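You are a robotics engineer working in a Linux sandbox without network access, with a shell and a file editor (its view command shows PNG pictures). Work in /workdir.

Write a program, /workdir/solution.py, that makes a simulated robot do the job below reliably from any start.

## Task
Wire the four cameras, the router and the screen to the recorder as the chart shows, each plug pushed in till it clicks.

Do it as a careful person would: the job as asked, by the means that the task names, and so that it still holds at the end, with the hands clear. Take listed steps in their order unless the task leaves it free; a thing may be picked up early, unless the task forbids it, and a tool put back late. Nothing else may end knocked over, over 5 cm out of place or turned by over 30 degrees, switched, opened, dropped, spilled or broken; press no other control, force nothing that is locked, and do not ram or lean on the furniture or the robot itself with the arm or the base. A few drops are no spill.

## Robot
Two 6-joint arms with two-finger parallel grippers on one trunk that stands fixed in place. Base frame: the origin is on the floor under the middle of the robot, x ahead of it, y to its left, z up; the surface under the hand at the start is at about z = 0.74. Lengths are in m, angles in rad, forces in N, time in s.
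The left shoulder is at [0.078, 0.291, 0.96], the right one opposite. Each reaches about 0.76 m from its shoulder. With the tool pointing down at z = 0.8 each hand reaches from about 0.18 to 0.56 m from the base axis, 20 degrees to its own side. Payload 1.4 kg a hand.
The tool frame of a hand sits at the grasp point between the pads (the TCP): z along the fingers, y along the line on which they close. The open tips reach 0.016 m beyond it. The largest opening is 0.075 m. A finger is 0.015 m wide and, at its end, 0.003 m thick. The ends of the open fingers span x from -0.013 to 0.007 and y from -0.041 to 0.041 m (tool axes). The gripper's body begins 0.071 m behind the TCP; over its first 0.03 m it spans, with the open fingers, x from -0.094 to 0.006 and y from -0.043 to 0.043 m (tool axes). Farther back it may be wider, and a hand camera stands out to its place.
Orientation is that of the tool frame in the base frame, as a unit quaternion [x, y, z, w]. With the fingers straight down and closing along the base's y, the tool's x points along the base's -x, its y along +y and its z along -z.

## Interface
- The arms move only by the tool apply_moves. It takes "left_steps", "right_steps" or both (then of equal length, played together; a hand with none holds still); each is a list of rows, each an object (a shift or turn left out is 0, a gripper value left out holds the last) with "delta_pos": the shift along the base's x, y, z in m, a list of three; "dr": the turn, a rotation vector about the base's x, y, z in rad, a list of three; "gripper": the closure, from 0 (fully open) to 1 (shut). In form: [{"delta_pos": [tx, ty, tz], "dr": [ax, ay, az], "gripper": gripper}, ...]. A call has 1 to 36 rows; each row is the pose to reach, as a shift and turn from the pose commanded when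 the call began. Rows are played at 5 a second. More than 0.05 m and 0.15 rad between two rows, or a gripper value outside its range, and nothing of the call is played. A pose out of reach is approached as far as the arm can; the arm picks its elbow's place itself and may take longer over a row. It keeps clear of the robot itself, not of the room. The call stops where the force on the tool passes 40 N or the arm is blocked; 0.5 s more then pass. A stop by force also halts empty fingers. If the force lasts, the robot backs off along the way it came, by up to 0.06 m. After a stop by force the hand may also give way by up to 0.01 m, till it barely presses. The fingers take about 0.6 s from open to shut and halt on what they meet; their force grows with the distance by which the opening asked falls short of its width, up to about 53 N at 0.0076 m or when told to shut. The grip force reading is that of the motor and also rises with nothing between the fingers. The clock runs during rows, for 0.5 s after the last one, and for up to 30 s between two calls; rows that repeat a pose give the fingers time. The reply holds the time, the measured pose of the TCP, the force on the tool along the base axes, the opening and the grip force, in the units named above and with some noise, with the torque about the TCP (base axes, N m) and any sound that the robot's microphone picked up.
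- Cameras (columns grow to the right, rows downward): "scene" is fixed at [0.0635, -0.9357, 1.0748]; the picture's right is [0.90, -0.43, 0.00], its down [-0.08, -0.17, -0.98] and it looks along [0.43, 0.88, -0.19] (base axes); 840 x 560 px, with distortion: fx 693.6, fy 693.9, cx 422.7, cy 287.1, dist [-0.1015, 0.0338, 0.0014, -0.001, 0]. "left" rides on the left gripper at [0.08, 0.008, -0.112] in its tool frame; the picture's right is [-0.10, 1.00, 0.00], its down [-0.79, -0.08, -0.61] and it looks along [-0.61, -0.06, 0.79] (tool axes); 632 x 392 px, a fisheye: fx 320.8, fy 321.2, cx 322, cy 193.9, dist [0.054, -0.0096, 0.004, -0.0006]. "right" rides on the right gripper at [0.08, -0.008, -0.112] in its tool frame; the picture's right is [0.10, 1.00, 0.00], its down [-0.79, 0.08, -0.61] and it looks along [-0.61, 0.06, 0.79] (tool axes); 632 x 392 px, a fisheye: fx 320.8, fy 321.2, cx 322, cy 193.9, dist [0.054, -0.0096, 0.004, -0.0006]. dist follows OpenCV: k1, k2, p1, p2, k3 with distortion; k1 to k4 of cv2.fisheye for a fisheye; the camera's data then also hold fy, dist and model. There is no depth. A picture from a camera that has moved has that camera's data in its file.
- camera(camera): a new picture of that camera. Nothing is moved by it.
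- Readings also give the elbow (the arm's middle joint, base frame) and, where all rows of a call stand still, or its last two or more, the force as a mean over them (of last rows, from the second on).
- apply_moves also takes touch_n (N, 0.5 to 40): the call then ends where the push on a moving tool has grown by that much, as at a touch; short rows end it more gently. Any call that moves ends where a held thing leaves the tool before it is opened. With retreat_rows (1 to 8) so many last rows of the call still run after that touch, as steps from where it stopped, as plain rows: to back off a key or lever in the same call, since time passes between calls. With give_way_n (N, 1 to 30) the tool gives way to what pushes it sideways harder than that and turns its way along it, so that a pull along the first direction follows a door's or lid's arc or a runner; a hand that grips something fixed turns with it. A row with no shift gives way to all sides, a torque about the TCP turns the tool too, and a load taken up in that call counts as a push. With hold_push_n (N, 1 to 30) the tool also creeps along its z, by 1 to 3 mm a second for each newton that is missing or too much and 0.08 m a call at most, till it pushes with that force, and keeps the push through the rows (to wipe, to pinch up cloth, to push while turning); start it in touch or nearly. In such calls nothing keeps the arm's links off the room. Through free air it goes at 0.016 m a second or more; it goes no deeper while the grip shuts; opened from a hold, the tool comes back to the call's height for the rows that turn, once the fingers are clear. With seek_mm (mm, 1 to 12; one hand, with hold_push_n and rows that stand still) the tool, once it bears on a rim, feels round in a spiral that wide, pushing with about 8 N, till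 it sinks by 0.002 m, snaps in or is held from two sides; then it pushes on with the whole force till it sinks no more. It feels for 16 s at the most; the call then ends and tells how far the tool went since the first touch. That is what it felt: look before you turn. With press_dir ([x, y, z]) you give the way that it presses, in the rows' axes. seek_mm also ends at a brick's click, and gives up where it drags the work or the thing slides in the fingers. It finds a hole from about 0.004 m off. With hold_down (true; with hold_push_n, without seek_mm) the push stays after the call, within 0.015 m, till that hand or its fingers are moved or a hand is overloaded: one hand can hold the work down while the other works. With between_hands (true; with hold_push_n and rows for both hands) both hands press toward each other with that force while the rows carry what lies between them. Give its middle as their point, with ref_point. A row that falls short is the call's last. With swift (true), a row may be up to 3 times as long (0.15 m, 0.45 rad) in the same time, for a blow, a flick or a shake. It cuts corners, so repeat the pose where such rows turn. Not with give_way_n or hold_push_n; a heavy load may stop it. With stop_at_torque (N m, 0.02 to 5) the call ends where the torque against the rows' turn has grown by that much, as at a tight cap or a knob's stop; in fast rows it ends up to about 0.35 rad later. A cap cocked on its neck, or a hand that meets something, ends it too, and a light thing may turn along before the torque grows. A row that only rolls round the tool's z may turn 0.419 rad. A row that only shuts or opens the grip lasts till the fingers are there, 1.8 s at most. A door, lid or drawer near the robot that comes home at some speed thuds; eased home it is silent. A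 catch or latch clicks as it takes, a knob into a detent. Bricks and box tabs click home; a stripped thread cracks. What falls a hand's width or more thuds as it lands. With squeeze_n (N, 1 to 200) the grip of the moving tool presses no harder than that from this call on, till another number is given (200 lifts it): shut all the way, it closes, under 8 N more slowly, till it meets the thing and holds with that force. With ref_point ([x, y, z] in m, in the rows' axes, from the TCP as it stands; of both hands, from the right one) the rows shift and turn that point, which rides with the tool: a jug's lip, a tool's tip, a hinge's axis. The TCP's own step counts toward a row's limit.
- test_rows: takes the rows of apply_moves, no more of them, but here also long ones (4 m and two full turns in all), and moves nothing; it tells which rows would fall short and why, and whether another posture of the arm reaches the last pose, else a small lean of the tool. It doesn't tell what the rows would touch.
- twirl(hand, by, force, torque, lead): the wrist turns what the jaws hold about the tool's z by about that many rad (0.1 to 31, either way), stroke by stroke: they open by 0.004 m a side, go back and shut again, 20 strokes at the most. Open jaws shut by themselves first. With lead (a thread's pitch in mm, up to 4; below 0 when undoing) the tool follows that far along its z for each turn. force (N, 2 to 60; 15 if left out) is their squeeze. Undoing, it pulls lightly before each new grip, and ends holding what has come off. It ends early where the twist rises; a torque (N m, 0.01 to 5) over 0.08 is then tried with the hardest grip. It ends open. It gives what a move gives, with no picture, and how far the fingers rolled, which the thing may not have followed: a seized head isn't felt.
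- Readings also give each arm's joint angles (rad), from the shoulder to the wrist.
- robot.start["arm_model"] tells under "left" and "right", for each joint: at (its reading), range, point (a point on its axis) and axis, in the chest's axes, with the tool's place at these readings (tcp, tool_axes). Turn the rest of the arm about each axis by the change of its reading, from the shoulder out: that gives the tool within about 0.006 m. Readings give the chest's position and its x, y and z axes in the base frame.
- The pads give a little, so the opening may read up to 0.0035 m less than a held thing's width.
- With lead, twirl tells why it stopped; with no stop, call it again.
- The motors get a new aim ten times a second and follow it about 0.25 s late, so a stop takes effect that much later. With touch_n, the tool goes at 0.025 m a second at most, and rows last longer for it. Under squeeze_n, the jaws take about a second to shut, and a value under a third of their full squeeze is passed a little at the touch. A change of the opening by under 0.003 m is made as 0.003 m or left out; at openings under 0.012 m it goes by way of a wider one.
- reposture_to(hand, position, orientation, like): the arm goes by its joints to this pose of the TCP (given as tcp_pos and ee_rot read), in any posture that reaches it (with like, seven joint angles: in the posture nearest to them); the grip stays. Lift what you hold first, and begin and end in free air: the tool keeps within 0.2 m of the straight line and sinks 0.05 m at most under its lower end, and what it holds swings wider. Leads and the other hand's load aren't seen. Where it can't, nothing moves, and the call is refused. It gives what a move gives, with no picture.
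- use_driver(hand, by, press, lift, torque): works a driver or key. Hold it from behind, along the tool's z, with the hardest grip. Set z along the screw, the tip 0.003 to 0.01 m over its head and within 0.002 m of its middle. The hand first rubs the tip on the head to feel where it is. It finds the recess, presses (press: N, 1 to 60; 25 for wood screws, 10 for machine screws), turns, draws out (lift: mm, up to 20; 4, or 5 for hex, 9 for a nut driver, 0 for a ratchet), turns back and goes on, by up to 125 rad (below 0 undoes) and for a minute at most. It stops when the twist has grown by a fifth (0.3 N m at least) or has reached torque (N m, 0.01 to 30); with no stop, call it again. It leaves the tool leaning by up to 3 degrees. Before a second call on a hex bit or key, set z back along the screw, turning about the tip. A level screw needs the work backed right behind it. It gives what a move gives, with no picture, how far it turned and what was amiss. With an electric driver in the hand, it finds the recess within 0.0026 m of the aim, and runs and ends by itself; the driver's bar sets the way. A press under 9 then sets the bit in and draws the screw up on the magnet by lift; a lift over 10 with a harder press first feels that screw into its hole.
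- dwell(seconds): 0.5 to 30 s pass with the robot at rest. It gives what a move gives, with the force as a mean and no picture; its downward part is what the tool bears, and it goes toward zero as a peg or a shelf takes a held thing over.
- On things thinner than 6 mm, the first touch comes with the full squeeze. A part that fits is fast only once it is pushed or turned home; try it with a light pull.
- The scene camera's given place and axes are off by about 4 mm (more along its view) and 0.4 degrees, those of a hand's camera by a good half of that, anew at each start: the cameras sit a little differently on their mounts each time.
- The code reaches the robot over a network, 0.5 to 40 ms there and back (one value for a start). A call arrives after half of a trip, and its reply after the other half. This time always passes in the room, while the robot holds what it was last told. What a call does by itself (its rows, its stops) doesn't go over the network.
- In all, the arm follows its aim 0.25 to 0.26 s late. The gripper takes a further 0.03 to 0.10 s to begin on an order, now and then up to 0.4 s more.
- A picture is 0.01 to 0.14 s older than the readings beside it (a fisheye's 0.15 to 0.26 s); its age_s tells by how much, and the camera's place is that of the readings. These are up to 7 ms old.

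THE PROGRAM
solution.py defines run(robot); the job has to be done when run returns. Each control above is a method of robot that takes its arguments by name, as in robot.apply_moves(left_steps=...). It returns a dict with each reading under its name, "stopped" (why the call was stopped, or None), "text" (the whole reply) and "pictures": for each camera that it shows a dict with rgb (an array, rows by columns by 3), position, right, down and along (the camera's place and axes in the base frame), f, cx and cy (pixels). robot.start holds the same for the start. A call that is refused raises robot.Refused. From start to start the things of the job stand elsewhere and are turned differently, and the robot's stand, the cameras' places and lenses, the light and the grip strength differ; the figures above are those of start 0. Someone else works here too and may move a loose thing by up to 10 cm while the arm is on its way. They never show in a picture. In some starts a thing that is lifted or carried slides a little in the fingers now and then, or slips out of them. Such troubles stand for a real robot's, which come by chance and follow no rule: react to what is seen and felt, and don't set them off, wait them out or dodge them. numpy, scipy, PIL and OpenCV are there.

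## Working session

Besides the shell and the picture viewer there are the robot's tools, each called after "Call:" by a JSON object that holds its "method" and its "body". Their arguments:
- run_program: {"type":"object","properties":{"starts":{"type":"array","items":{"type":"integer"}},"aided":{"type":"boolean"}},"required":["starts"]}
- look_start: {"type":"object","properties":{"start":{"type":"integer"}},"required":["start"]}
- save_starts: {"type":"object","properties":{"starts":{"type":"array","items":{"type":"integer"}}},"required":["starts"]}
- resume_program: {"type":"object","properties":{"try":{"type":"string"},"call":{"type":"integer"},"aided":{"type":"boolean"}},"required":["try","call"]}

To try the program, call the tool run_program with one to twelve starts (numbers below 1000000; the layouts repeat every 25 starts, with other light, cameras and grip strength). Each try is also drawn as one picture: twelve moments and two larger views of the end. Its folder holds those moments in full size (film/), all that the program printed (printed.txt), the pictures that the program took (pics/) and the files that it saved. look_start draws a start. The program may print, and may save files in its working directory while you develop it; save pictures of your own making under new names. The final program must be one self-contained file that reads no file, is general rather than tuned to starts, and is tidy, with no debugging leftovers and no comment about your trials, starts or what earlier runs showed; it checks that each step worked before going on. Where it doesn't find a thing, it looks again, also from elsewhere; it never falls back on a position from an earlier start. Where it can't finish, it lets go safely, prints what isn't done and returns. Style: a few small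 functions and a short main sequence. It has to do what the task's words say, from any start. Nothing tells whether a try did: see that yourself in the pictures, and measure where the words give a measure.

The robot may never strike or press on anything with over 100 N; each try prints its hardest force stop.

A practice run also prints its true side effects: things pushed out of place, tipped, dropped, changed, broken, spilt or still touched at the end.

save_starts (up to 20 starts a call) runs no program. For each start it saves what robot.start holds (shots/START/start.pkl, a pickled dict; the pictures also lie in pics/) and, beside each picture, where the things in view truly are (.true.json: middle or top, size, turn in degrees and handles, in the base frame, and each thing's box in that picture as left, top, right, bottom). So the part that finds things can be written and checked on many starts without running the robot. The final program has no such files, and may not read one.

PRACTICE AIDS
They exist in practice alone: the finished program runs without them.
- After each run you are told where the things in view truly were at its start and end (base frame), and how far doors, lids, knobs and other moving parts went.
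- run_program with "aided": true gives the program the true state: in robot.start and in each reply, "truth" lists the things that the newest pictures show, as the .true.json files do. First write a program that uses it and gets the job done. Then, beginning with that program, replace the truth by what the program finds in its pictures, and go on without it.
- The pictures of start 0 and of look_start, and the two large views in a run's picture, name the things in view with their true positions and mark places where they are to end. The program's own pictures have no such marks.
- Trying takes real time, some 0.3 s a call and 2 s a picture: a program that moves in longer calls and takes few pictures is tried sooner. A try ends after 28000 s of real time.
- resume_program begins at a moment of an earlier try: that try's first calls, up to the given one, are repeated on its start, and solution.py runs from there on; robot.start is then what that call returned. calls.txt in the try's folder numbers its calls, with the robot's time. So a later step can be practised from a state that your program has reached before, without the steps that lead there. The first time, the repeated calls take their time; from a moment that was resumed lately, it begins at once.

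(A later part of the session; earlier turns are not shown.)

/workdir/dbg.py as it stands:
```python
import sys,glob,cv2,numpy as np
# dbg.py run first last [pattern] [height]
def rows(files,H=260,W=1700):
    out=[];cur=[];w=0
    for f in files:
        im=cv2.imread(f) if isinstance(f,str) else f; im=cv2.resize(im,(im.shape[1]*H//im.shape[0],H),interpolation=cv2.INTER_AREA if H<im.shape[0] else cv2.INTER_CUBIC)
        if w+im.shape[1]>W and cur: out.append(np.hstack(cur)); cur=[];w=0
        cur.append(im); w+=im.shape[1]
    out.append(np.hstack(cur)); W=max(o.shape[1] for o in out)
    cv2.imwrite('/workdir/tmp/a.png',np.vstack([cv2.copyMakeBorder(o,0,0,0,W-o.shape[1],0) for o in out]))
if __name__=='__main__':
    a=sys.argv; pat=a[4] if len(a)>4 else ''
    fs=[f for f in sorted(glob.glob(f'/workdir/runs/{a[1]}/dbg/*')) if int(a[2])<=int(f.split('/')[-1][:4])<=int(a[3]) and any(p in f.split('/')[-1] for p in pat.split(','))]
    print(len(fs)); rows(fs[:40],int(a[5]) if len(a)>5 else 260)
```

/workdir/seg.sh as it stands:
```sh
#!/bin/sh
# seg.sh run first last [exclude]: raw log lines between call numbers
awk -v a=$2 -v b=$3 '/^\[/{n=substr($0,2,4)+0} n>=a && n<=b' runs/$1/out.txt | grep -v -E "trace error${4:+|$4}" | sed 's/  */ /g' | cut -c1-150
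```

```bash
cd /workdir && for s in 143 149; do ./seg.sh 035_start$s 21 200 | cut -c1-150; done; python3 - <<'EOF'
import glob
from dbg import rows
rows(sorted(glob.glob('runs/035_*/dbg/*scene*'))+[sorted(glob.glob(f'runs/035_start{s}/dbg/*spot_red*'))[-1] for s in (143,149)],300)
EOF
```

```text
[ 22 48.3] spot red marks 16 ['[-179.1 134.6 6.4] -109 q0.85', '[-132.6 111.4 6.3] -110 q0.83']
[ 25 55.0] middle left (-51+369j) -113
[ 25 55.0] open spot (-190+170j) room 67
[ 25 55.0] grasp l at [-112. 612.] 104 q0.00 IND -304 t0.25 l0 w0 o42 leeway 0.64 room 0.010 hazard 0.0
[ 27 58.9] spot red marks 2 []
[ 27 58.9] grasp l at [-112. 612.] 104 q0.00 IND -304 t0.25 l0 w0 o42 leeway 0.64 room 0.011 hazard 0.0
[ 31 66.2] shut 0.0031 53.0 pad [-304. 19.8 0.3] tilt 0.22 tipz 1.2
[ 37 76.7] hauling True [-169.9 400.8 359.1] 0.0031 [ -4. -13. -11. 6. -6. -2.]
[ 51 99.0] hauling True [-190.1 172.4 24.6] 0.0028 [ 8. 10. -1. -16. -9. 2.]
[ 53 102.1] let go 21.8 [-186.4 168.1 58.5]
[ 53 102.1] HAULED left
[ 55 106.4] spot red marks 14 []
[ 57 108.7] spot red marks 5 []
[ 59 110.8] spot red marks 15 ['[-185.6 391.8 6.5] 88 q0.70']
[ 61 113.5] spot red marks 10 []
[ 61 113.5] travel failed right [-241.3 191.9 140. ] ypr[180. 17.2 180. ]
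[ 61 113.5] middle right (-162+123j) 95
[ 61 113.5] open spot (-140+30j) room 66
[ 61 113.5] grasp r at [72. 35.] -21 q0.00 IND -262 t0.25 l0 w0 o42 leeway 0.57 room 0.098 hazard 13.3
[ 64 121.8] spot red marks 10 []
[ 64 121.8] grasp r at [72. 35.] -21 q0.00 IND -262 t0.25 l0 w0 o42 leeway 0.57 room 0.098 hazard 2.2
[ 68 129.0] shut 0.0028 52.8 pad [-260.9 -2.4 -0.1] tilt 0.24 tipz 1.1
[ 74 139.2] hauling True [-169.7 26.5 308.2] 0.0028 [ -2. -20. -13. 4. -5. 8.]
[ 81 149.2] hauling True [-140.9 -219. 27. ] 0.0028 [ -6. 25. -17. 2. 10. -5.]
[ 83 152.3] let go 21.8 [-137.7 -221.2 62.5]
[ 83 152.3] HAULED right
[ 86 159.2] spot red marks 16 ['[-86.5 44.9 6.4] 85 q0.87', '[-138.7 44.1 6.4] 84 q0.84']
not done: no plug is home in 1
not done: no plug is home in 2
not done: no plug is home in 3
not done: no plug is home in 4
not done: no plug is home in GATE
not done: no plug is home in JETTY
not done: no plug is home in MONITOR
not done: no plug is home in NET
not done: no plug is home in PORCH
not done: no plug is home in ROUTER
not done: no plug is home in SCREEN
not done: no plug is home in YARD
[ 87 163.7] END real 336 cpu 19 missing {'1', 'PORCH', 'MONITOR', '2', '4', '3', 'ROUTER', 'SCREEN', 'NET', 'JETTY', 'YARD', 'GATE'}
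[ 22 48.4] spot red marks 10 ['[-126.3 137.3 6.4] -99 q0.96', '[-163.1 146.9 6.4] -99 q0.95']
[ 24 50.9] middle left (-86+405j) -103
[ 24 50.9] open spot (-150+30j) room 71
[ 24 50.9] grasp l at [-263. 582.] 135 q0.00 IND -297 t0.25 l0 w0 o42 leeway 0.50 room 0.026 hazard 13.3
[ 26 55.1] spot red marks 3 []
[ 26 55.1] grasp l at [-263. 582.] 135 q0.00 IND -262 t-0.25 rev l0 w0 o42 leeway 0.81 room 0.012 hazard 0.0
[ 30 66.7] shut 0.0038 53.2 pad [-261.2 0.7 0.6] tilt -0.25 tipz 1.9
[ 35 75.3] hauling True [-146.9 495.1 309. ] 0.0034 [ 6. -9. -20. 9. 14. -2.]
[ 36 75.3] carry failed left [-150. 30. 25.] ypr[ 26. -1.4 169.2]
[ 36 75.3] hauling False [-146.9 495.1 309. ] 0.0034 [ 6. -9. -20. 9. 14. -2.]
[ 36 75.3] setback the lead could not be laid where it should
red lead to JETTY: the lead could not be laid where it should
[ 37 80.0] move failed left [-146.9 495.1 40. ] ypr[128.1 11.1 144.4]
[ 39 83.0] let go 21.4 [-142.8 496.8 95.3]
[ 41 86.4] spot red marks 10 ['[-111.3 474.3 6.4] 118 q0.90']
[ 43 88.1] spot red marks 11 ['[-111.1 474. 6.4] 118 q0.86']
[ 45 90.3] spot red marks 5 ['[-110.9 475.1 6.4] 120 q0.76']
[ 47 92.8] spot red marks 13 ['[-110.6 474.3 6.3] 119 q0.86']
[ 49 95.5] spot red marks 6 ['[-110.7 474.7 6.4] 120 q0.76']
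[ 51 97.7] middle left (-191+342j) 59
[ 51 97.7] open spot (-150+30j) room 74
[ 51 97.7] grasp l at [-434. 403.] 166 q0.00 IND -346 t-0.25 rev l0 w0 o42 leeway 0.77 room 0.019 hazard 13.3
[ 53 101.1] spot red marks 3 []
[ 53 101.1] grasp l at [-434. 403.] 166 q0.00 IND -309 t-0.25 rev l0 w0 o42 leeway 0.18 room 0.058 hazard 13.3
[ 57 109.3] shut 0.0034 53.0 pad [-307.3 -4.9 -0.7] tilt -0.23 tipz 0.3
[ 62 117.5] hauling True [-144.5 247.3 356.4] 0.003 [ -3. -4. -16. 10. -10. 3.]
[ 70 129.4] hauling True [-150.2 32.4 27.8] 0.0034 [ -0. 32. -23. 6. -13. 5.]
[ 72 133.3] let go 22.6 [-148.2 29.8 63.7]
[ 72 133.3] HAULED left
[ 74 136.8] spot red marks 11 ['[-116. 206.1 6.4] 85 q0.84', '[-184.4 232.1 6.4] 78 q0.78']
[ 77 142.9] middle right (-215-30j) 75
[ 77 142.9] open spot (-140+130j) room 61
[ 77 142.9] grasp r at [ -39. -207.] -45 q0.00 IND -285 t-0.30 l0 w0 o22 leeway 0.16 room 0.152 hazard 0.8
[ 77 142.9] travel failed right [-237.9 -3.1 94.5] ypr[112. 14.3 180. ]
[ 79 147.5] spot red marks 9 []
[ 79 147.5] grasp r at [ -39. -207.] -45 q0.00 IND -262 t-0.30 l0 w0 o42 leeway 0.31 room 0.098 hazard 0.8
[ 83 155.7] shut 0.003 53.0 pad [-261.2 -2.6 2.1] tilt -0.29 tipz 3.2
[ 88 164.1] hauling True [-144.4 -120.8 311.8] 0.0027 [-21. -6. -21. 28. -17. -10.]
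[ 97 177.5] hauling True [-144.8 -120.6 23.2] 0.0027 [ -3. 5. 1. -19. 11. -8.]
[ 99 180.5] let go 21.8 [-137.8 -120.5 61.5]
[ 99 180.5] HAULED right
[ 102 186.6] spot red marks 10 ['[-168.3 138.9 6.2] 90 q0.89', '[-109.9 115.9 6.6] 109 q0.86']
not done: no plug is home in 1
not done: no plug is home in 2
not done: no plug is home in 3
not done: no plug is home in 4
not done: no plug is home in GATE
not done: no plug is home in JETTY
not done: no plug is home in MONITOR
not done: no plug is home in NET
not done: no plug is home in PORCH
not done: no plug is home in ROUTER
not done: no plug is home in SCREEN
not done: no plug is home in YARD
[ 103 190.1] END real 461 cpu 20 missing {'GATE', '4', 'NET', '3', 'JETTY', '2', 'PORCH', 'YARD', '1', 'MONITOR', 'SCREEN', 'ROUTER'}
```

View /workdir/tmp/a.png

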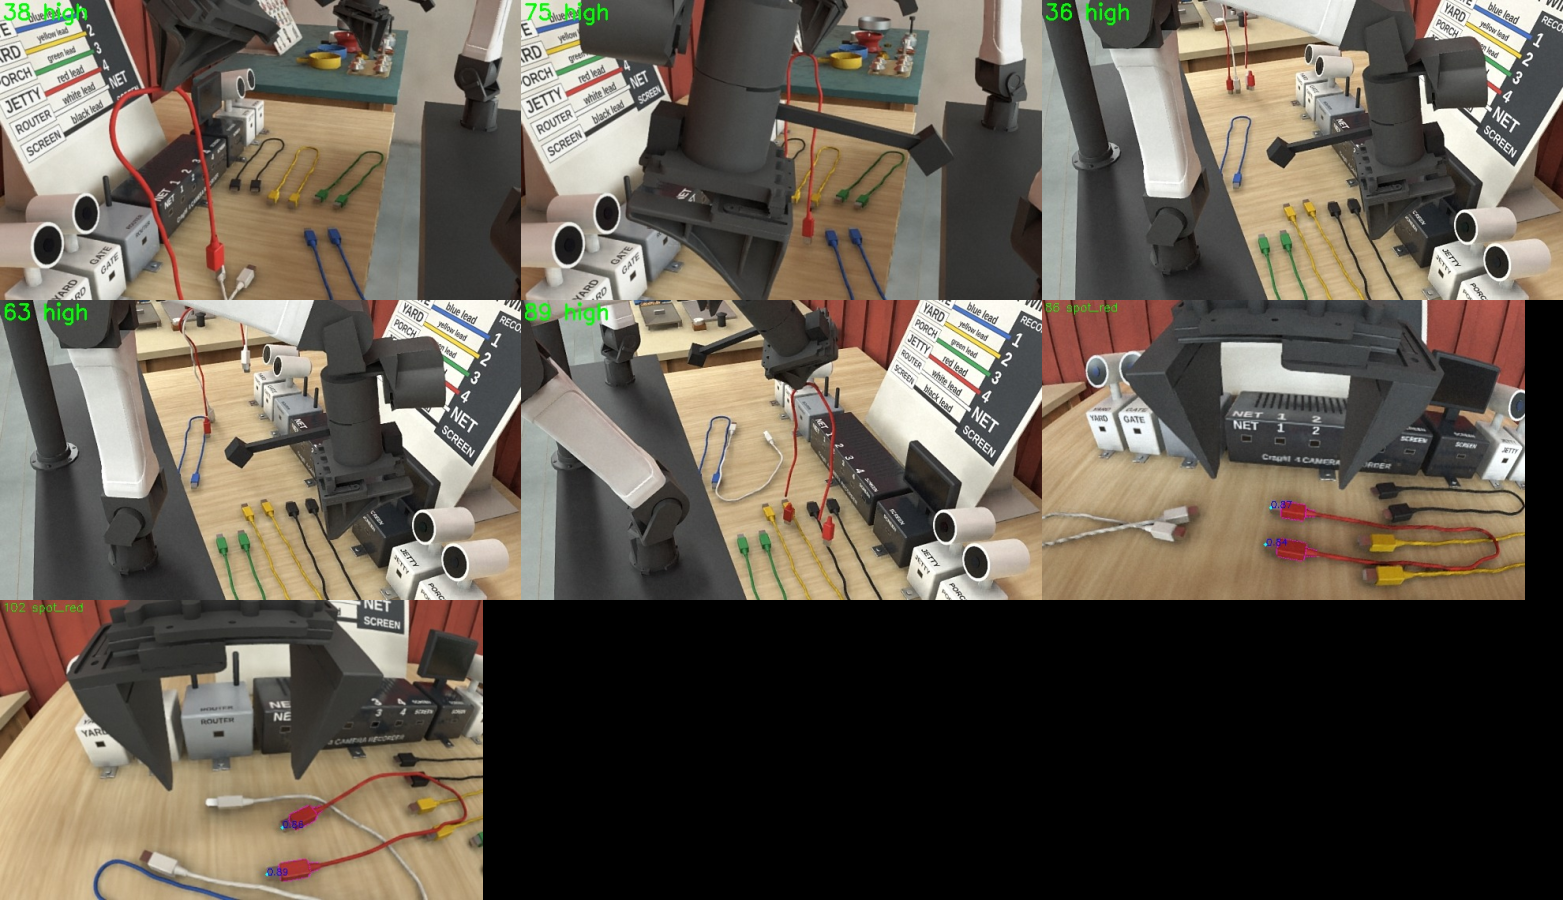

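```bash
cd /workdir && ls && ls tmp | head -50 && wc -l src/* && cat src/62_haul.py src/80_main.py
```

```text
__pycache__
all.sh
ba.py
base.py
build.sh
cam.py
core.py
dbg.py
dev.py
e.py
e1.py
e2.py
e3.py
ed.py
exp.py
exp1.py
exp2.py
exp3.py
exp4.py
exp5.py
exp6.py
fl.py
fs.py
hooks.py
hv.py
kin.py
kin2.py
kinfit.py
lay.py
lg.sh
marks.py
mont.py
o.sh
old
pics
plot.py
rd.py
runs
sc.py
seat.py
seg.sh
shots
sm.sh
smoke.py
solution.py
src
src_014
src_016
src_018
src_027
src_030
src_033
start0
stub.py
t1.py
t10.py
t11.py
t12.py
t13.py
t14.py
t15.py
t16.py
t17.py
t18.py
t19.py
t19b.py
t2.py
t20.py
t21.py
t22.py
t23.py
t24.py
t25.py
t26.py
t27.py
t28.py
t3.py
t30.py
t31.py
t32.py
t33.py
t34.py
t35.py
t36.py
t37.py
t38.py
t39.py
t4.py
t40.py
t41.py
t42.py
t43.py
t44.py
t45.py
t46.py
t47.py
t5.py
t6.py
t7.py
t8.py
t9.py
tmp
tracer.py
tv.py
vw.py
a.png
b.png
benches.pkl
body.pkl
e1.py
limit
m0.png
m1.png
m2.png
mosaic.png
quick
resume
span
src_012
src_old
  129 src/10_geometry.py
  161 src/20_view.py
  154 src/30_model.py
  245 src/40_plugs.py
  122 src/45_held.py
  298 src/50_arm.py
  452 src/60_pick.py
   56 src/62_haul.py
   81 src/65_regrip.py
  151 src/70_insert.py
  106 src/80_main.py
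 1955 total
# ---------------------------------------------------------------- moving a whole lead

HALF_LEAD = .25  # from the middle of a lead to its plugs


def find_middle(cell, job):
    """The spot of a loose lead that is farthest from its plugs, and the direction in which these lie from it."""
    sightings = survey(cell, job)
    if not sightings:
        raise Setback("its plugs are not in sight")
    x, y, _ = sightings[0].lying((-.2, 0, 0))
    cell.look_from(job.hand, tool_pose((max(x - .05, cell.from_base(.3)), y, .14), 0, .3))
    spots = lead_spots(cell, [job.colour])
    plugs = np.array([sighting.pose.spot for sighting in sightings])
    distances = abs(spots[:, None] - plugs).min(axis=1)
    if not any(abs(distances - .2) < .08):
        raise Setback("its middle is not in sight")
    middle = spots[(distances * (distances < .28)).argmax()]
    return middle, np.angle(plugs.mean() - middle)


def dangling(arm, spot, z, yaw):
    """A pose over this spot, turned as near to this yaw as the wrist allows; the higher, the more it leans outward."""
    bearing = np.angle(spot - arm.shoulder)
    roll = np.clip(wrap(bearing - yaw), -1.7, 1.7)
    return tool_pose(flat(spot, z), bearing, .15 + 1.6 * z) * Pose(R=turn([0, 0, roll]))


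def open_spot(cell, job):
    """A bare spot of the table before the recorder, within the hand's reach."""
    spots = (np.arange(-.22, -.13, .01) + 1j * np.arange(-.1, .2, .01)[:, None]).ravel()
    cost = 10 * excess(.07, elbow_room(cell, job, spots)) + abs(spots + .17)
    cost += 10 * excess(abs(spots - job.hand.shoulder), .48) + 10 * excess(cell.from_base(.29), spots.real)
    return spots[cost.argmin()]


def haul(cell, job, onward):
    """Lift a loose lead by its middle till it hangs free, and lay it down on top of the others, middle to the right.

    The middle ends this far to the right of a bare spot.
    """
    arm = job.hand
    middle, heading = find_middle(cell, job)
    end = open_spot(cell, job) - 1j * onward
    held = take(cell, job, plug_beyond(cell, job, middle, HALF_LEAD - .026))
    yaw, height = tool_yaw(arm.tool), min(held.grasp.behind + .05, .36)
    out = complex(max(-.17, cell.from_base(.3)), arm.tool.p[1] - .1 * np.sin(heading))
    if not carry(cell, held, dangling(arm, out, .1, yaw), dangling(arm, out, height, yaw)):
        raise Setback("the lead could not be lifted")
    if arm.opening < .001:
        raise Setback("the lead slipped out of the fingers")
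    arc = [(HALF_LEAD, height), (HALF_LEAD - .02, .25), (.15, .21), (.06, .13), (.015, .06), (0, .025)]
    if not carry(cell, held, *(dangling(arm, end + 1j * y, z, yaw + np.pi / 2 - heading) for y, z in arc)):
        raise Setback("the lead could not be laid where it should")
    let_go(arm)
    cell.last_seen[job.colour] = end + 1j * HALF_LEAD
# ---------------------------------------------------------------- the job

PATIENCE = 5000  # seconds after which no more attempts are begun


def release(cell):
    """After a setback, lower and let go whatever is between the fingers."""
    arm = cell.busy
    if arm and arm.squeeze > 15:
        low = Pose((*arm.tool.p[:2], .04), arm.tool.R)
        if arm.opening > .001 and arm.tool.p[2] > .07 and cell.clearance(low, .03) > .005:
            arm.move(low, stride=.015)
        let_go(arm)


def attempt(cell, job):
    """Plug a loose end of the lead in, or at least lay it where it can be taken better."""
    held = take(cell, job, find_plug(cell, job))
    lift(cell, held)
    if not (held.grasp.direct and held.gripped() and plug_in(cell, held)):
        lay_down(cell, held)
    job.failed_part = ""


def succeeds(step, cell, job, *more):
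    """Take a step of a job; tell whether it went without a setback."""
    try:
        step(cell, job, *more)
        return True
    except Setback as setback:
        print(f"{job.colour} lead to {job.socket}: {setback}")
        release(cell)
        return False
    finally:
        job.attempts += 1


def bring_across(cell, job):
    """Move a lead from under those on the left to the right; each arm takes it half of the way."""
    for arm, onward in zip(cell.arms, (0, HALF_LEAD)):
        leg = replace(job, hand=arm)
        if not any(succeeds(haul, cell, leg, onward) for _ in range(4)):
            return


def connect(cell, job):
    """Work at a socket for a few attempts; tell whether its plug is home without a lead having been moved."""
    undisturbed = True
    for _ in range(7):
        if job.socket in cell.filled or max(arm.clock for arm in cell.arms) > PATIENCE:
            break
        undisturbed &= job.socket in cell.begun
        succeeds(press_again if job.socket in cell.begun else attempt, cell, job)
    return undisturbed and job.socket in cell.filled


def note_leads(cell):
    """Note about where the plugs of each lead lie."""
    for colour in CHART:
        places = [s.pose.p[:2] for view in cell.views for s in spot_plugs(view, colour) if s.quality > .62]
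        cell.last_seen[colour] = complex(*np.median(places or [(-.25, 0)], axis=0))


def surely_home(cell, job):
    """Whether the plug was heard to click and is not seen to stand out, or else is plainly seen fully in."""
    home, clicked = job.plug_at(job.shape.nose), cell.pops_at_click.get(job.socket) == cell.pops
    near = [view for view in cell.views if len(view.marks) > 3 and abs(view.pose.p[1] - home.p[1]) < .2]
    if not near or any(map(job.seen_empty, near)):
        return False
    plug, found = fit_plug(near, job.colour, home, (.003, .0005, .0005, .02, .02, .02), (3, 2, 2))
    return home.p[0] - plug.p[0] < (.0025 if clicked else .001) if found > .4 else clicked


def check_seats(cell, jobs):
    """Look along the row of devices; a plug that is not seen to be fully in has to be pressed again."""
    cell.views = []
    for y in (.39, .28, .17, .06, -.06, -.17, -.28, -.39):
        cell.look_from(cell.arms[y < 0], tool_pose((-.13, y, .13), 0, .5))
    doubtful = {job.socket for job in jobs if job.socket in cell.filled and not surely_home(cell, job)}
    cell.filled -= doubtful
    cell.begun |= doubtful


def wire(cell):
    """Wire lead after lead; then check the plugs and make up for what is missing."""
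    jobs = [Job(colour, socket) for socket in ORDER for colour in CHART if socket in CHART[colour]]
    for job in jobs:
        if job.socket == "JETTY" and cell.last_seen[job.colour].imag > -.05:
            bring_across(cell, job)
        connect(cell, job)
    for _ in range(8):
        check_seats(cell, jobs)
        if all([connect(cell, job) for job in jobs]):
            break


def run(robot):
    cell = Cell(robot)
    for arm in cell.arms:
        arm.move(parked(arm))
    if all(find_devices(cell, arm) for arm in cell.arms):
        note_leads(cell)
        wire(cell)
        cell.park()
    for socket in sorted(set(SOCKET_Y) - cell.filled):
        print(f"not done: no plug is home in {socket}")
```

```bash
cd /workdir && cat src/50_arm.py src/60_pick.py
```

```text
# ---------------------------------------------------------------- moving an arm

class Setback(Exception):
    """A step did not work; the plug has to be looked for anew."""


def fell_short(reply):
    return bool(reply.get("stopped")) or "out of reach" in reply.get("text", "")


class Arm:
    """One arm, moved by true poses in the bench frame."""

    STIFFNESS = np.array([80, 80, 80, 10, 10, 10])         # N m for each rad that a motor lags its aim
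    GIVE = np.array([.11, .11, .11, .022, .04, .02])       # how far a link yields for each rad of that lag
    SWAY = .021                                            # the same of the stand, for the wrist's lag
    BACKLASH = np.array([.002, 0, 0, 0, .001, .001])
    LAG = np.array([.0065, .017, .009, .002, .008, .008])  # how far friction holds a moving link back
    TRIM = np.array([.012, .015, .015, .03, .03, .03])     # the most that one move corrects the aim by
    MOST_LAG = .47                                         # beyond this the arm counts as blocked

    def __init__(self, robot, side):
        self.robot, self.side = robot, side
        self.sign = 1 if side == "left" else -1
        self.model = ArmModel(robot.start, side)
        self.aim = self.motors = self.model.q
        self.slack = np.zeros(6)
        self.clicks = self.pops = 0
        self.read(robot.start)

    def read(self, reply):
        motors = np.array(reply[self.side + "_joint angles"])[JOINTS]
        position, J = slopes(lambda angles: self.model.read_tool(angles).p, motors)
        motors += J.T @ np.linalg.solve(J @ J.T + .02 * np.eye(3), reply[self.side + "_tcp_pos"] - position)
        if fell_short(reply):
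            self.aim = motors
        self.slack = np.clip(self.slack + motors - self.motors, -self.BACKLASH, self.BACKLASH)
        self.motors, self.lag, self.clock = motors, self.aim - motors, reply["t"]
        self.model.moved_to(motors - self.slack - self.GIVE * self.lag, -self.SWAY * self.lag[3])
        self.opening, self.squeeze = reply[self.side + "_width"], reply[self.side + "_grasp_force"]
        self.clicks += any(sound in str(reply.get("heard")) for sound in ("snap", "click"))
        self.pops += "pop" in str(reply.get("heard"))

    @property
    def tool(self):
        return self.model.tool(self.model.q)

    @property
    def shoulder(self):
        return (self.model.bench().inverse() * Pose(self.model.points[0])).spot

    def leeway(self, tool):
        return self.model.leeway(self.model.solve(tool))

    def leeway_above(self, tool):
        """The lesser leeway of this pose and of the one aloft over it."""
        leeway = self.leeway(tool)
        return min(leeway, self.leeway(self.aloft(tool))) if leeway > 0 else leeway

    def angles(self, tool):
        """The joint angles for a pose near the present one."""
        q = self.model.solve(tool, self.model.q)
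        if q is None:
            raise Setback("the arm does not reach")
        return q

    def aloft(self, tool):
        """The nearest pose above and before this one from which the hand can travel freely."""
        tool = Pose((min(tool.p[0], -.08), tool.p[1], max(tool.p[2], .085)), tool.R)
        tool = tool.shifted(x=-max(0, tool(hand_points(WIDE_OPEN))[:, 0].max() + .005))
        balls = self.model.BALLS
        before, above = ((self.model.bench() * tool)(balls[:, :3])[:, ::2] - self.model.STAND_EDGE).T
        reach = (balls[:, 3] + .015) ** 2 - np.maximum(before, 0) ** 2
        return tool.shifted(z=np.max(np.sqrt(abs(reach)) - above, where=reach > 0, initial=0))

    def picture(self):
        picture = self.robot.camera(camera=self.side)["pictures"][self.side]
        return View(picture, self.model.camera(), self.model.mount(), self.opening)

    def look(self):
        view = self.picture()
        self.model.learn(view)
        return view

    def rows(self, a, b):
        """Poses from one set of joint angles to another, each no farther from the last than a row may be."""
        end = self.model.read_tool(b)
        step = self.model.read_tool(a).step_to(end)
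        if np.linalg.norm(step[:3]) < .049 and np.linalg.norm(step[3:]) < .145:
            return [end]
        return self.rows(a, (a + b) / 2) + self.rows((a + b) / 2, b)

    def play(self, aims, opening=None):
        """Send the motors through these joint angles; tell whether nothing stopped them."""
        poses = [self.model.read_tool(self.aim)]
        for a, b in zip([self.aim] + aims, aims):
            poses += self.rows(a, b)
        grip = {} if opening is None else {"gripper": float(np.clip(1 - opening / WIDE_OPEN, 0, 1))}
        for first in range(0, len(poses) - 1, 36):
            start, *later = poses[first:first + 37]
            rows = [{"delta_pos": (pose.p - start.p).tolist(), "dr": turn_vector(pose.R @ start.R.T).tolist(), **grip}
                    for pose in later]
            reply = self.robot.apply_moves(**{self.side + "_steps": rows})
            if fell_short(reply):
                break
        self.aim = aims[-1]
        self.read(reply)
        return not fell_short(reply)

    def set_fingers(self, opening):
        any(self.play([self.aim] * 3, opening) for _ in range(2))

    def aims_for(self, angles):
        """Aims that lead the joints through these angles by as much as friction holds them back."""
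        side, aims = np.clip((self.aim - self.model.q) / self.LAG, -1, 1), []
        for a, b in zip([self.model.q] + angles, angles):
            side = np.clip(side + (b - a) / .0015, -1, 1)
            aims.append(b + side * self.LAG)
        return aims

    def follow(self, angles, opening=None, free=True):
        """Go through these joint angles; what is left over after a move in free air corrects the next."""
        arrived = self.play(self.aims_for(angles + angles[-1:]), opening)
        if arrived and free:
            self.aim = self.aim + .8 * np.clip(self.model.q - angles[-1], -self.TRIM, self.TRIM)
        return arrived

    def glide(self, angles, opening=None, free=True):
        """Go from the first of these joint angles through the others, easing into the last."""
        end, before = angles[-1], angles[-2:][0]
        return self.follow(angles[1:-1] + [end + share * (before - end) for share in (.4, .1, 0)], opening, free)

    def trace(self, q, path, stride=.035):
        """Joint angles from q along straight lines through these poses, and whether they get to the last."""
        angles, last = [q], self.model.tool(q)
        for goal in path:
            step = last.step_to(goal)
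            count = int(max(np.linalg.norm(step[:3]) / stride, np.linalg.norm(step[3:]) / .11) + .95)
            for share in np.linspace(0, 1, max(count, goal is path[-1]) + 1)[1:]:
                q = self.model.solve(last.nudged(step * share), angles[-1])
                if self.model.leeway(q) > .02:
                    angles.append(q)
                elif q is not None and self.model.body_gap(q) < min(0, self.model.body_gap(angles[0])) - .002:
                    return angles, False
            last = goal
        return angles, q is angles[-1]

    def move(self, *path, stride=.035, free=True):
        """Go through these poses in straight lines, as far as the arm can; tell whether it got there."""
        angles, reached = self.trace(self.model.q, path, stride)
        return self.glide(angles, free=free) and reached

    def route(self, path):
        """Joint angles that lead over everything on the table to the path's first pose and along it, or None."""
        model, start, end = self.model, self.aloft(self.tool), self.aloft(path[0])
        up, over = (Pose((*low.p[:2], high.p[2]), low.R) for low, high in ((self.tool, start), (path[0], end)))
        there = model.solve(end)
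        if model.leeway(there) < .03:
            return None
        (leaving, _), (arriving, reached) = self.trace(model.q, (up, start)), self.trace(there, (over, *path))
        count = int(max(abs(there - leaving[-1]).max() / .12, np.linalg.norm(end.p - start.p) / .035))
        crossing = [model.solve(self.aloft(model.tool(q)), q) for q in np.linspace(leaving[-1], there, count + 2)[1:-1]]
        angles = leaving + [q for q in crossing if model.leeway(q) > .02] + arriving
        return [a for a, b in zip(angles, angles[1:]) if abs(a - b).max() > .001] + angles[-1:] if reached else None

    def travel(self, *path, opening=None):
        """Go over everything to the path's first pose and along it; tell whether the hand got there."""
        angles = self.route(path)
        return bool(angles) and self.glide(angles, opening)

    def park(self):
        any(self.travel(parked(self), opening=.05) for _ in range(3))

    def creep(self, goal, run_up):
        """Come to a pose finely: every joint ends on a slow, steady turn."""
        q = self.angles(goal)
        run = q - self.angles(goal.shifted(*run_up))
        run = np.copysign(np.maximum(abs(run), .016), run)
        self.follow([q - share * run for share in np.r_[1, np.linspace(1, 0, 8)]])

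    def strain(self, point):
        """How far the aims have to lead for this point of the tool to push along x with one newton."""
        lag = slopes(lambda q: self.model.tool(q)(point), self.model.q)[1][0] / self.STIFFNESS
        return lag * (1 + self.GIVE) - self.SWAY * lag[3] * np.eye(6)[1]

    def push(self, poses, point, first, last):
        """Go through these poses, pushing along x at this point with a force that runs from first to last."""
        strain = self.strain(point)
        forces = np.minimum(np.linspace(first, last, len(poses) + 1)[1:], self.MOST_LAG / abs(strain).max())
        aims = self.aims_for([self.angles(pose) for pose in poses])
        return self.play([aim + force * strain for aim, force in zip(aims, forces)])


# ---------------------------------------------------------------- keeping clear

# Boxes (lowest and highest corner) round the devices, the cameras' heads, the screen, the aerials and the chart.
FIXTURES = [((0, -.43, 0), (.3, .41, .075)), ((.013, .26, 0), (.3, .395, .165)), ((.013, -.415, 0), (.3, -.28, .165)),
            ((.043, -.275, 0), (.3, -.14, .182)), ((.057, .165, 0), (.3, .24, .133)), ((.128, -.43, 0), (.3, .41, .45))]


def finger_front(z):
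    """The x of a finger's sloping front edge, in the tool frame."""
    return np.interp(-z, (-.016, 0, .035, .057), (-.004, -.013, -.048, -.094))


@lru_cache(None)
def hand_points(opening):
    """Points all over the fingers, the gripper's body and its camera, in the tool frame."""
    points = list(product(np.linspace(-.094, .006, 7), np.linspace(-.043, .043, 7), (-.071, -.101)))
    points += product((-.075, -.045, -.015), (-.03, 0, .03), (-.13, -.16, -.2))
    points += product((.068, .085, .1), (-.022, 0, .022), (-.102, -.118, -.134))
    for z in np.linspace(.016, -.064, 11):
        thickness = np.interp(-z, (-.016, .056), (.003, .026))
        for share, side, outer in product(np.linspace(0, 1, 6), (-1, 1), (0, 1)):
            y = side * (opening / 2 + outer * thickness * (1 - .6 * share))
            points.append((.006 + share * (finger_front(z) - .006), y, z))
    return np.array(points)


class Cell:
    """Both arms, the sockets that they have filled or begun to fill, and where the loose plugs were last seen."""

    def __init__(self, robot):
        self.arms = [Arm(robot, side) for side in ("left", "right")]
        self.busy = None
        self.filled, self.begun = set(), set()
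        self.pops_at_click = {}
        self.last_seen = {}
        self.views, self.sightings = [], []

    @property
    def pops(self):
        """How often a plug was heard to come out."""
        return sum(arm.pops for arm in self.arms)

    def from_base(self, x):
        """The x in the bench frame of what is this far ahead of the robot's middle."""
        return x - self.arms[0].model.bench().p[0]

    @property
    def near_limit(self):
        """The x where the table ends, or where the robot's stand keeps the hands off it."""
        return max(TABLE_EDGE + .005, self.from_base(.21))

    def overhang(self, spot):
        """How far this spot lies in under the cords that hang out of sockets."""
        return max([0] + [.11 - abs(spot - 1j * SOCKET_Y[socket]) for socket in self.filled])

    def anchors(self, colour):
        """Where the cord of this lead leaves its plugs that are home."""
        return [complex(-.04, SOCKET_Y[socket]) for socket in CHART[colour] if socket in self.filled]

    def clearance(self, tool, opening):
        """The least distance from the hand to the devices and to the plugs in them."""
        plugs = [((-.042, SOCKET_Y[name] - .01, .038), (0, SOCKET_Y[name] + .01, .052)) for name in self.filled]
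        boxes = np.array(FIXTURES + plugs)
        points = tool(hand_points(round(opening, 3)))[:, None]
        return np.maximum(boxes[:, 0] - points, points - boxes[:, 1]).max(axis=2).min()

    def travel(self, arm, *path, opening=None):
        """Let an arm travel, with the other out of its way."""
        if self.busy is not arm and arm.route(path):
            self.park()
            self.busy = arm
        return self.busy is arm and arm.travel(*path, opening=opening)

    def look_from(self, arm, pose, opening=WIDE_OPEN):
        """Add the view from this pose to the present views; tell whether the hand got there."""
        arrived = self.travel(arm, arm.aloft(pose), opening=opening)
        if arrived:
            self.views.append(arm.look())
        return arrived

    def park(self):
        """Take the arm that has been working out of the other's way."""
        if self.busy:
            self.busy.park()
        self.busy = None


def parked(arm):
    """A pose where a hand is clear of everything."""
    return arm.model.bench().inverse() * tool_pose((.3, arm.sign * .42, .97), arm.sign * .3, .2)


def find_devices(cell, arm):
    """Let an arm find the row of devices and learn its own errors; tell whether it did."""
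    for x, y, tilt in ((.31, .16, .7), (.28, .1, .8), (.33, .22, .6), (.26, .2, .9)):
        arm.move(arm.model.bench().inverse() * tool_pose((x, arm.sign * y - .05, .93), 0, tilt))
        if arm.model.find_bench(arm.picture()):
            cell.busy = arm
            for x, y, yaw, tilt in ((-.14, .1, -.8, .6), (-.2, .05, 0, .3), (-.14, .22, .5, .6)):
                cell.look_from(arm, tool_pose((x, arm.sign * y, .13), arm.sign * yaw, tilt))
            cell.park()
            return True
    return False


# ---------------------------------------------------------------- finding a plug

@dataclass
class Job:
    """A socket, the colour of the lead that belongs in it, and how the attempts at it have gone."""
    colour: str
    socket: str
    attempts: int = 0
    tugs: int = 0          # how often its cord has drawn taut
    laid: bool = False     # whether its plug has been laid down to be taken anew
    failed_part: str = ""  # the part, body or cord, that the last attempt gripped in vain
< truncated lines 310-463 >
..., self.twist) * Pose(R=turn([self.lean, 0, 0]))
        tool, up = leaning * self.grip, leaning.R[:, 2]
        sunk = max(0, -tool(hand_points(round(self.opening, 3)))[:, 2].min())
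        return tool.shifted(*(above + sunk / up[2]) * up)


def hazard(cell, job, place, width, opening):
    """How much lies where the fingertips would come down, and of other leads that they would catch between them."""
    along, across = np.linspace(-.008, .008, 9), np.arange(width / 2 + .004, opening / 2 + .006, .0015)
    beside = place([(x, side * y, .0035 - place.p[2]) for x in along for y in across for side in (-1, 1)])
    hanging = np.linspace(0, np.interp(place.p[0], (-.14, -.05), (.003, .03)) * bool(cell.filled), 3)
    between = place(list(product(1.4 * along, (-width / 3, 0, width / 3), .4 * width + hanging)))
    return .08 * covered(cell.views, CHART, beside).sum() \
        + min(9, 50 * covered(cell.views, job.other_colours, between).mean())


def places_to_grip(cell, job, sighting):
    """Cost, opening, place and distance behind the plug for grips on its body, and on its cord to pull it clear."""
    body = 2 * job.shape.half[1]
    places = [(2 + 15 * length + 25 * (.042 - opening) + 100 * cell.overhang((sighting.lying * place).spot),
               place, length, .007, opening)
              for place, length in cord_places(cell.views, job.colour, sighting) for opening in (.042, .022)]
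    if sighting.quality:
        places += [((along / .008) ** 2 + 40 * (.018 - gap), Pose((along, 0, 0)), 0, body, body + gap)
                   for along in (0, -.004, .004, -.009, .009) for gap in (.018, .012, .008)]
    return [(cost + hazard(cell, job, sighting.lying * place, width, opening), opening, place, length)
            for cost, place, length, width, opening in places]


def grasps(cell, job, sighting):
    """Ways to take the plug, with their costs."""
    whims = job.whims()
    leans = dict(body=(0, -.15, .15, -.35, .35), cord=(0, -.25, .25, -.55, .55))
    twists = dict(body=(0, -.15, .15, -.3, .3), cord=(0, -.5, .5))
    stances = {part: [(4 * abs(lean) + 2 * abs(twist) + .5 * next(whims), lean, twist)
                      for lean, twist in product(leans[part], twists[part])] for part in twists}
    able = [arm for arm in cell.arms if reaches_socket(cell, arm, job)]
    for cost, opening, place, length in places_to_grip(cell, job, sighting):
        cost += next(whims)
        for arm, yaw, tilt in product([job.hand] if job.hand else cell.arms, (0, np.pi), TILTS):
            plain = Grasp(arm, opening, yaw, tilt, place, length)
            ready = can_plug_in(cell, arm, place * plain.grip, job, .004)
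            plain.direct = ready or (arm in able and nose_is_free(place.shifted(.002, 0, -.003) * plain.grip))
            effort = 2 * abs(tilt - .7) if ready else (3 if plain.direct else 5) + 2 * abs(tilt - .25) + yaw / 4
            effort += 10 * (plain.part == job.failed_part) + .3 * (arm is not cell.busy)
            effort += 60 * plain.trails * excess(abs((sighting.lying * place).spot - arm.shoulder), .4)
            for awkward, lean, twist in stances[plain.part]:
                wider = opening + .01 * abs(twist)
                yield cost + effort + awkward, replace(plain, opening=wider, lean=lean, twist=twist)


def best_grasp(cell, job, sighting):
    """The plainest way to take the plug for which there is room and reach, or None."""
    plug, best, least, hopeless = sighting.lying, None, np.inf, set()
    for cost, grasp in sorted(grasps(cell, job, sighting), key=lambda pair: pair[0]):
        arm = grasp.arm
        kind = arm, grasp.yaw, grasp.tilt, grasp.lean, grasp.twist, round(grasp.behind / .03)
        if cost > least or kind in hopeless:
            continue
        room = min(cell.clearance(grasp.tool(plug, above), grasp.opening) for above in (0, .03, .06))
        leeway = arm.leeway_above(grasp.tool(plug)) if room > .003 else 1
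        cost += 8 * excess(.2, leeway) + 100 * excess(.007, room)
        if room < -.008 or leeway < .06:
            hopeless.add(kind)
        elif room > .003 and cost < least:
            best, least = grasp, cost
    return best


def look_closely(cell, job, sighting):
    """See the plug again from right above it; returns that sighting and the way to take the plug."""
    grasp = best_grasp(cell, job, sighting)
    if grasp is None:
        sighting = cord_end(cell, job)
        grasp = best_grasp(cell, job, sighting)
    if grasp is None:
        raise Setback("no hand can get at the plug")
    plug = sighting.lying
    above = tool_pose((*(plug * grasp.place).p[:2], .09), tool_yaw(grasp.tool(plug)), .25)
    if not any(cell.look_from(grasp.arm, pose, .06) for pose in (above, grasp.tool(plug))):
        raise Setback("the way to the plug is barred")
    again = [s for s in spot_plugs(cell.views[-1], job.colour, plug.p) if abs(s.pose.spot - plug.spot) < .018]
    closer = (again + [sighting])[0]
    better = best_grasp(cell, job, closer)
    return (closer, better) if better else (sighting, grasp)


def look_last(arm, job, sighting):
    """From just above the plug, see that it is still there; returns its pose, tipped if its cord lifts its rear."""
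    view, plug = arm.look(), sighting.lying
    spine = view.pixels(plug([(x, 0, 0) for x in np.linspace(-.012, .012, 9)]))
    if sample(likeness(view, job.colour), spine).mean() < .2:
        raise Setback("the plug is not where it was seen")
    fit, found = fit_plug([sighting.view, view], job.colour, plug, (.004, .004, .002, .04, .1, .1), (5, 3, 2))
    pitch = np.clip(-fit.R[2, 0] - .05, 0, .12)
    return level(fit.p, fit.heading) * Pose(R=turn([0, pitch, 0])) if found > .45 else plug


def set_down(grasp, plug):
    """Lower the hand round the plug till the fingertips just touch the table."""
    arm, plug = grasp.arm, plug.shifted(z=-.003)
    goal = replace(grasp, opening=.008 if grasp.behind else grasp.opening).tool(plug, -.001)
    arm.move(grasp.tool(plug, .012), goal, stride=.005, free=False)
    miss = goal.p - arm.tool.p
    if np.linalg.norm(miss) > .002:
        arm.move(goal.shifted(*np.clip(miss, -.003, .003)), free=False)


def take(cell, job, sighting):
    """Shut the fingers on the plug or its cord."""
    cell.last_seen[job.colour] = sighting.pose.spot
    sighting, grasp = look_closely(cell, job, sighting)
    arm, plug, job.failed_part = grasp.arm, sighting.lying, grasp.part
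    if not cell.travel(arm, grasp.tool(plug, .06), grasp.tool(plug, .025), opening=grasp.opening):
        raise Setback("the way to the plug is barred")
    if grasp.part == "body":
        plug = look_last(arm, job, sighting)
    set_down(grasp, plug)
    between = Pose(arm.tool.inverse()(plug(grasp.place.p)) * (1, 0, 1), grasp.grip.R.T)
    arm.set_fingers(0)
    held = Held(job, grasp, plug, between * grasp.place.inverse())
    if not (held.gripped() if grasp.part == "body" else .001 < arm.opening < .009):
        raise Setback("the fingers did not close on the lead alone")
    return held


def lift(cell, held):
    """Raise a plug off the table; by its cord, it is first drawn back from under what lies on it."""
    grasp, plug = held.grasp, held.taken_from
    pulls = (np.clip(grasp.hoist, .05, .1), .05) if grasp.part == "cord" else ()
    ways = [[grasp.tool(plug, above, -pull) for above in (.012, .04)] for pull in pulls]
    free = [way for way in ways if all(cell.clearance(tool, .01) > .005 for tool in way)]
    held.arm.move(*(free[0] if free else [grasp.tool(plug, .04)]), stride=.015)
    if held.taut():
        raise Setback("a cord holds the plug down")


class Held:
    """A plug between the fingers, and where it sits there."""

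    def __init__(self, job, grasp, taken_from, in_tool):
        self.job, self.grasp, self.taken_from = job, grasp, taken_from
        self.arm, self.shape, self.views = grasp.arm, job.shape, []
        self.retreat = grasp.tool(taken_from, .01)
        self.sits_at(in_tool)

    def sits_at(self, in_tool):
        self.in_camera = self.as_gripped = self.arm.model.mount().inverse() * in_tool

    @property
    def grip(self):
        return (self.arm.model.mount() * self.in_camera).inverse()

    @property
    def nose(self):
        """The tip of the nose in the tool frame."""
        return self.grip.inverse()((self.shape.half[0] + self.shape.nose, 0, 0))

    @property
    def nose_error(self):
        """Where the tip of the nose is, from the middle of the socket's mouth."""
        return self.arm.tool(self.nose) - (0, SOCKET_Y[self.job.socket], SOCKET_Z)

    @property
    def depth(self):
        return self.nose_error[0]

    def tool_at(self, depth, aside=0., up=0.):
        """The tool's pose that puts the nose so before or into the socket."""
        return self.job.plug_at(depth).shifted(0, aside, up) * self.grip

    def gripped(self):
        return self.arm.squeeze > 15 and .0095 < self.arm.opening < 2 * self.shape.half[1] + .004

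    def check(self):
        if not self.gripped():
            raise Setback("the plug slipped out of the fingers")

    def taut(self):
        """Whether the cord holds the hand back; each time that it does, it may be pulled a little harder."""
        taut = abs(self.arm.lag * (2.2, 2.2, 2.2, 1, 1, 1)).max() > min(.14 + .04 * self.job.tugs, .3)
        self.job.tugs += taut
        return taut

    def lies_flat(self):
        return abs(self.arm.opening + .001 - 2 * self.shape.half[1]) < .0014

    def on_edge(self):
        return self.gripped() and self.arm.opening < 2 * self.shape.half[2] + .0005

    def measure(self):
        """See where the plug sits in the fingers; tell whether it was seen well."""
        plug, plainness = see_held(self.views, self.job.colour, self.as_gripped)
        seen = plainness > .35 and self.as_gripped.step_to(plug)[4] > -.25
        self.in_camera = plug if seen else self.as_gripped
        return seen

    def move_on(self, length):
        """Take the plug to sit this much farther forward, on the same line of sight."""
        sight_line = unit(self.in_camera.p)
        shift = sight_line * length / (sight_line @ self.in_camera.R[:, 0])
        self.as_gripped = self.as_gripped.shifted(*shift)
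        self.in_camera = refine_held(self.views, self.job.colour, self.in_camera.shifted(*shift))

    def slip(self, view):
        """How far the plug's rear has moved in the fingers since it was measured."""
        moves, _, scores = rear_fits([view], self.job.colour, self.in_camera, .009, [0])
        return moves[(scores - .06 * (np.linalg.norm(moves, axis=1) > .002)).argmax()]


# ---------------------------------------------------------------- carrying a plug and laying it down

def carry(cell, held, *path):
    """Travel with a plug in short legs, and back again if a cord draws taut; tell whether it got there."""
    arm = held.arm
    angles = arm.route(path) or []
    for first in range(0, len(angles) - 1, 3):
        if not arm.glide(angles[first:first + 4], free=first + 4 >= len(angles)):
            raise Setback("the hand is caught")
        if held.taut():
            cell.travel(arm, held.retreat)
            raise Setback("a cord holds the plug back")
    return bool(angles)


def elbow_room(cell, job, spots, more=()):
    """How far these spots are from other leads, from cords that hang out of sockets, from the unseen and from more."""
    taken = lead_spots(cell, job.other_colours, unseen=1.)
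    hanging = [complex(x, SOCKET_Y[name]) for name in cell.filled for x in np.arange(-.11, 0, .005)]
    return cKDTree(flat(np.r_[taken, hanging, more, 0j], 0)).query(flat(spots, 0))[0]


def places_to_lay(cell, held):
    """Poses for a plug, best first: in the open, toward its socket, and handy for the arm that takes it next."""
    job, grasp, was, taker = held.job, held.grasp, cell.last_seen[held.job.colour], arm_for(cell, held.job)
    grid = np.meshgrid(np.arange(-.25, -.075, .012), np.arange(-.35, .351, .0125), np.arange(-3, 3.1, .3))
    x, y, yaw = (values.ravel() for values in grid)
    spot = x + 1j * y
    hand = spot - grasp.behind * np.exp(1j * yaw)
    twin = [(s.lying * Pose((-back, 0, 0))).spot for s in cell.sightings for back in (0, .03, .06)
            if abs(s.pose.spot - held.taken_from.spot) > .014]
    room = elbow_room(cell, job, spot[:, None] + np.outer(np.exp(1j * yaw), (-.03, -.015, 0, .015)), twin).min(axis=1)
    cost = 150 * excess(.04, room) + 25 * excess(.05, abs(spot - was)) + 4 * abs(spot - was)
    cost += 3 * abs(spot - complex(-.14, SOCKET_Y[job.socket] + .1 * next(job.whims())))
    cost += .6 * abs(wrap(yaw - held.taken_from.heading))
    cost += 3 * excess(abs(wrap(yaw - np.angle(spot - taker.shoulder))), .5)
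    cost += 40 * excess(cell.from_base(.35), x)
    cost += 60 * excess(abs(spot - taker.shoulder), .44) + 60 * excess(abs(hand - held.arm.shoulder), .44)
    cost += 30 * grasp.trails * abs(wrap(yaw - np.angle(was - spot))) + 300 * excess(abs(hand.real + .18), .11)
    for anchor in cell.anchors(job.colour):
        cost += 80 * excess(abs(hand - anchor), max(abs(held.retreat.spot - anchor), .22 if grasp.behind else .36))
        cost += 300 * excess(np.hypot(abs(hand - anchor), grasp.hoist - SOCKET_Z), CORD_LENGTH - grasp.behind)
    return (level((x[k], y[k], LYING_Z + .002), yaw[k]) for k in np.argsort(cost))


def way_down(cell, held):
    """Poses of the tool that lay the plug in a good place; one that was gripped on edge is rolled flat."""
    arm, grasp, barred = held.arm, held.grasp, Counter()
    roll = held.on_edge() * (-1.) ** held.job.attempts
    for plug, lean in product(places_to_lay(cell, held), (roll, -roll) if roll else (0,)):
        barred[plug.heading, lean] += 1
        if barred[plug.heading, lean] > 20 and barred[plug.heading, lean] % 15:
            continue
        laying = Grasp(arm, .03, grasp.yaw, min(grasp.tilt, .58), Pose((-grasp.behind, 0, 0)), lean=lean)
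        way = [laying.tool(plug, 0, ahead).shifted(z=z)
               for ahead, z in ((.04 if grasp.behind else -.03, grasp.hoist), (0, .015), (0, 0))]
        if all(cell.clearance(tool, .03) > .01 and arm.leeway_above(tool) > .1 for tool in way[::2]) and arm.route(way):
            return way
    raise Setback("there is no place to lay the plug")


def let_go(arm):
    arm.set_fingers(arm.opening + .012 if arm.opening > .009 else .034)
    arm.move(arm.tool.shifted(z=.035), stride=.012)


def lay_down(cell, held):
    """Lay the plug down where it can be taken better, after a look at that place."""
    arm = held.arm
    carry(cell, held, arm.aloft(way_down(cell, held)[0]))
    cell.views.append(arm.look())
    *way, end = way_down(cell, held)
    if not (carry(cell, held, *way) and arm.move(end, stride=.006, free=False)):
        raise Setback("the plug could not be laid where it should")
    let_go(arm)
    cell.last_seen[held.job.colour] = end.spot + held.grasp.behind * np.exp(1j * (tool_yaw(end) - held.grasp.yaw))
    held.job.laid = True
```

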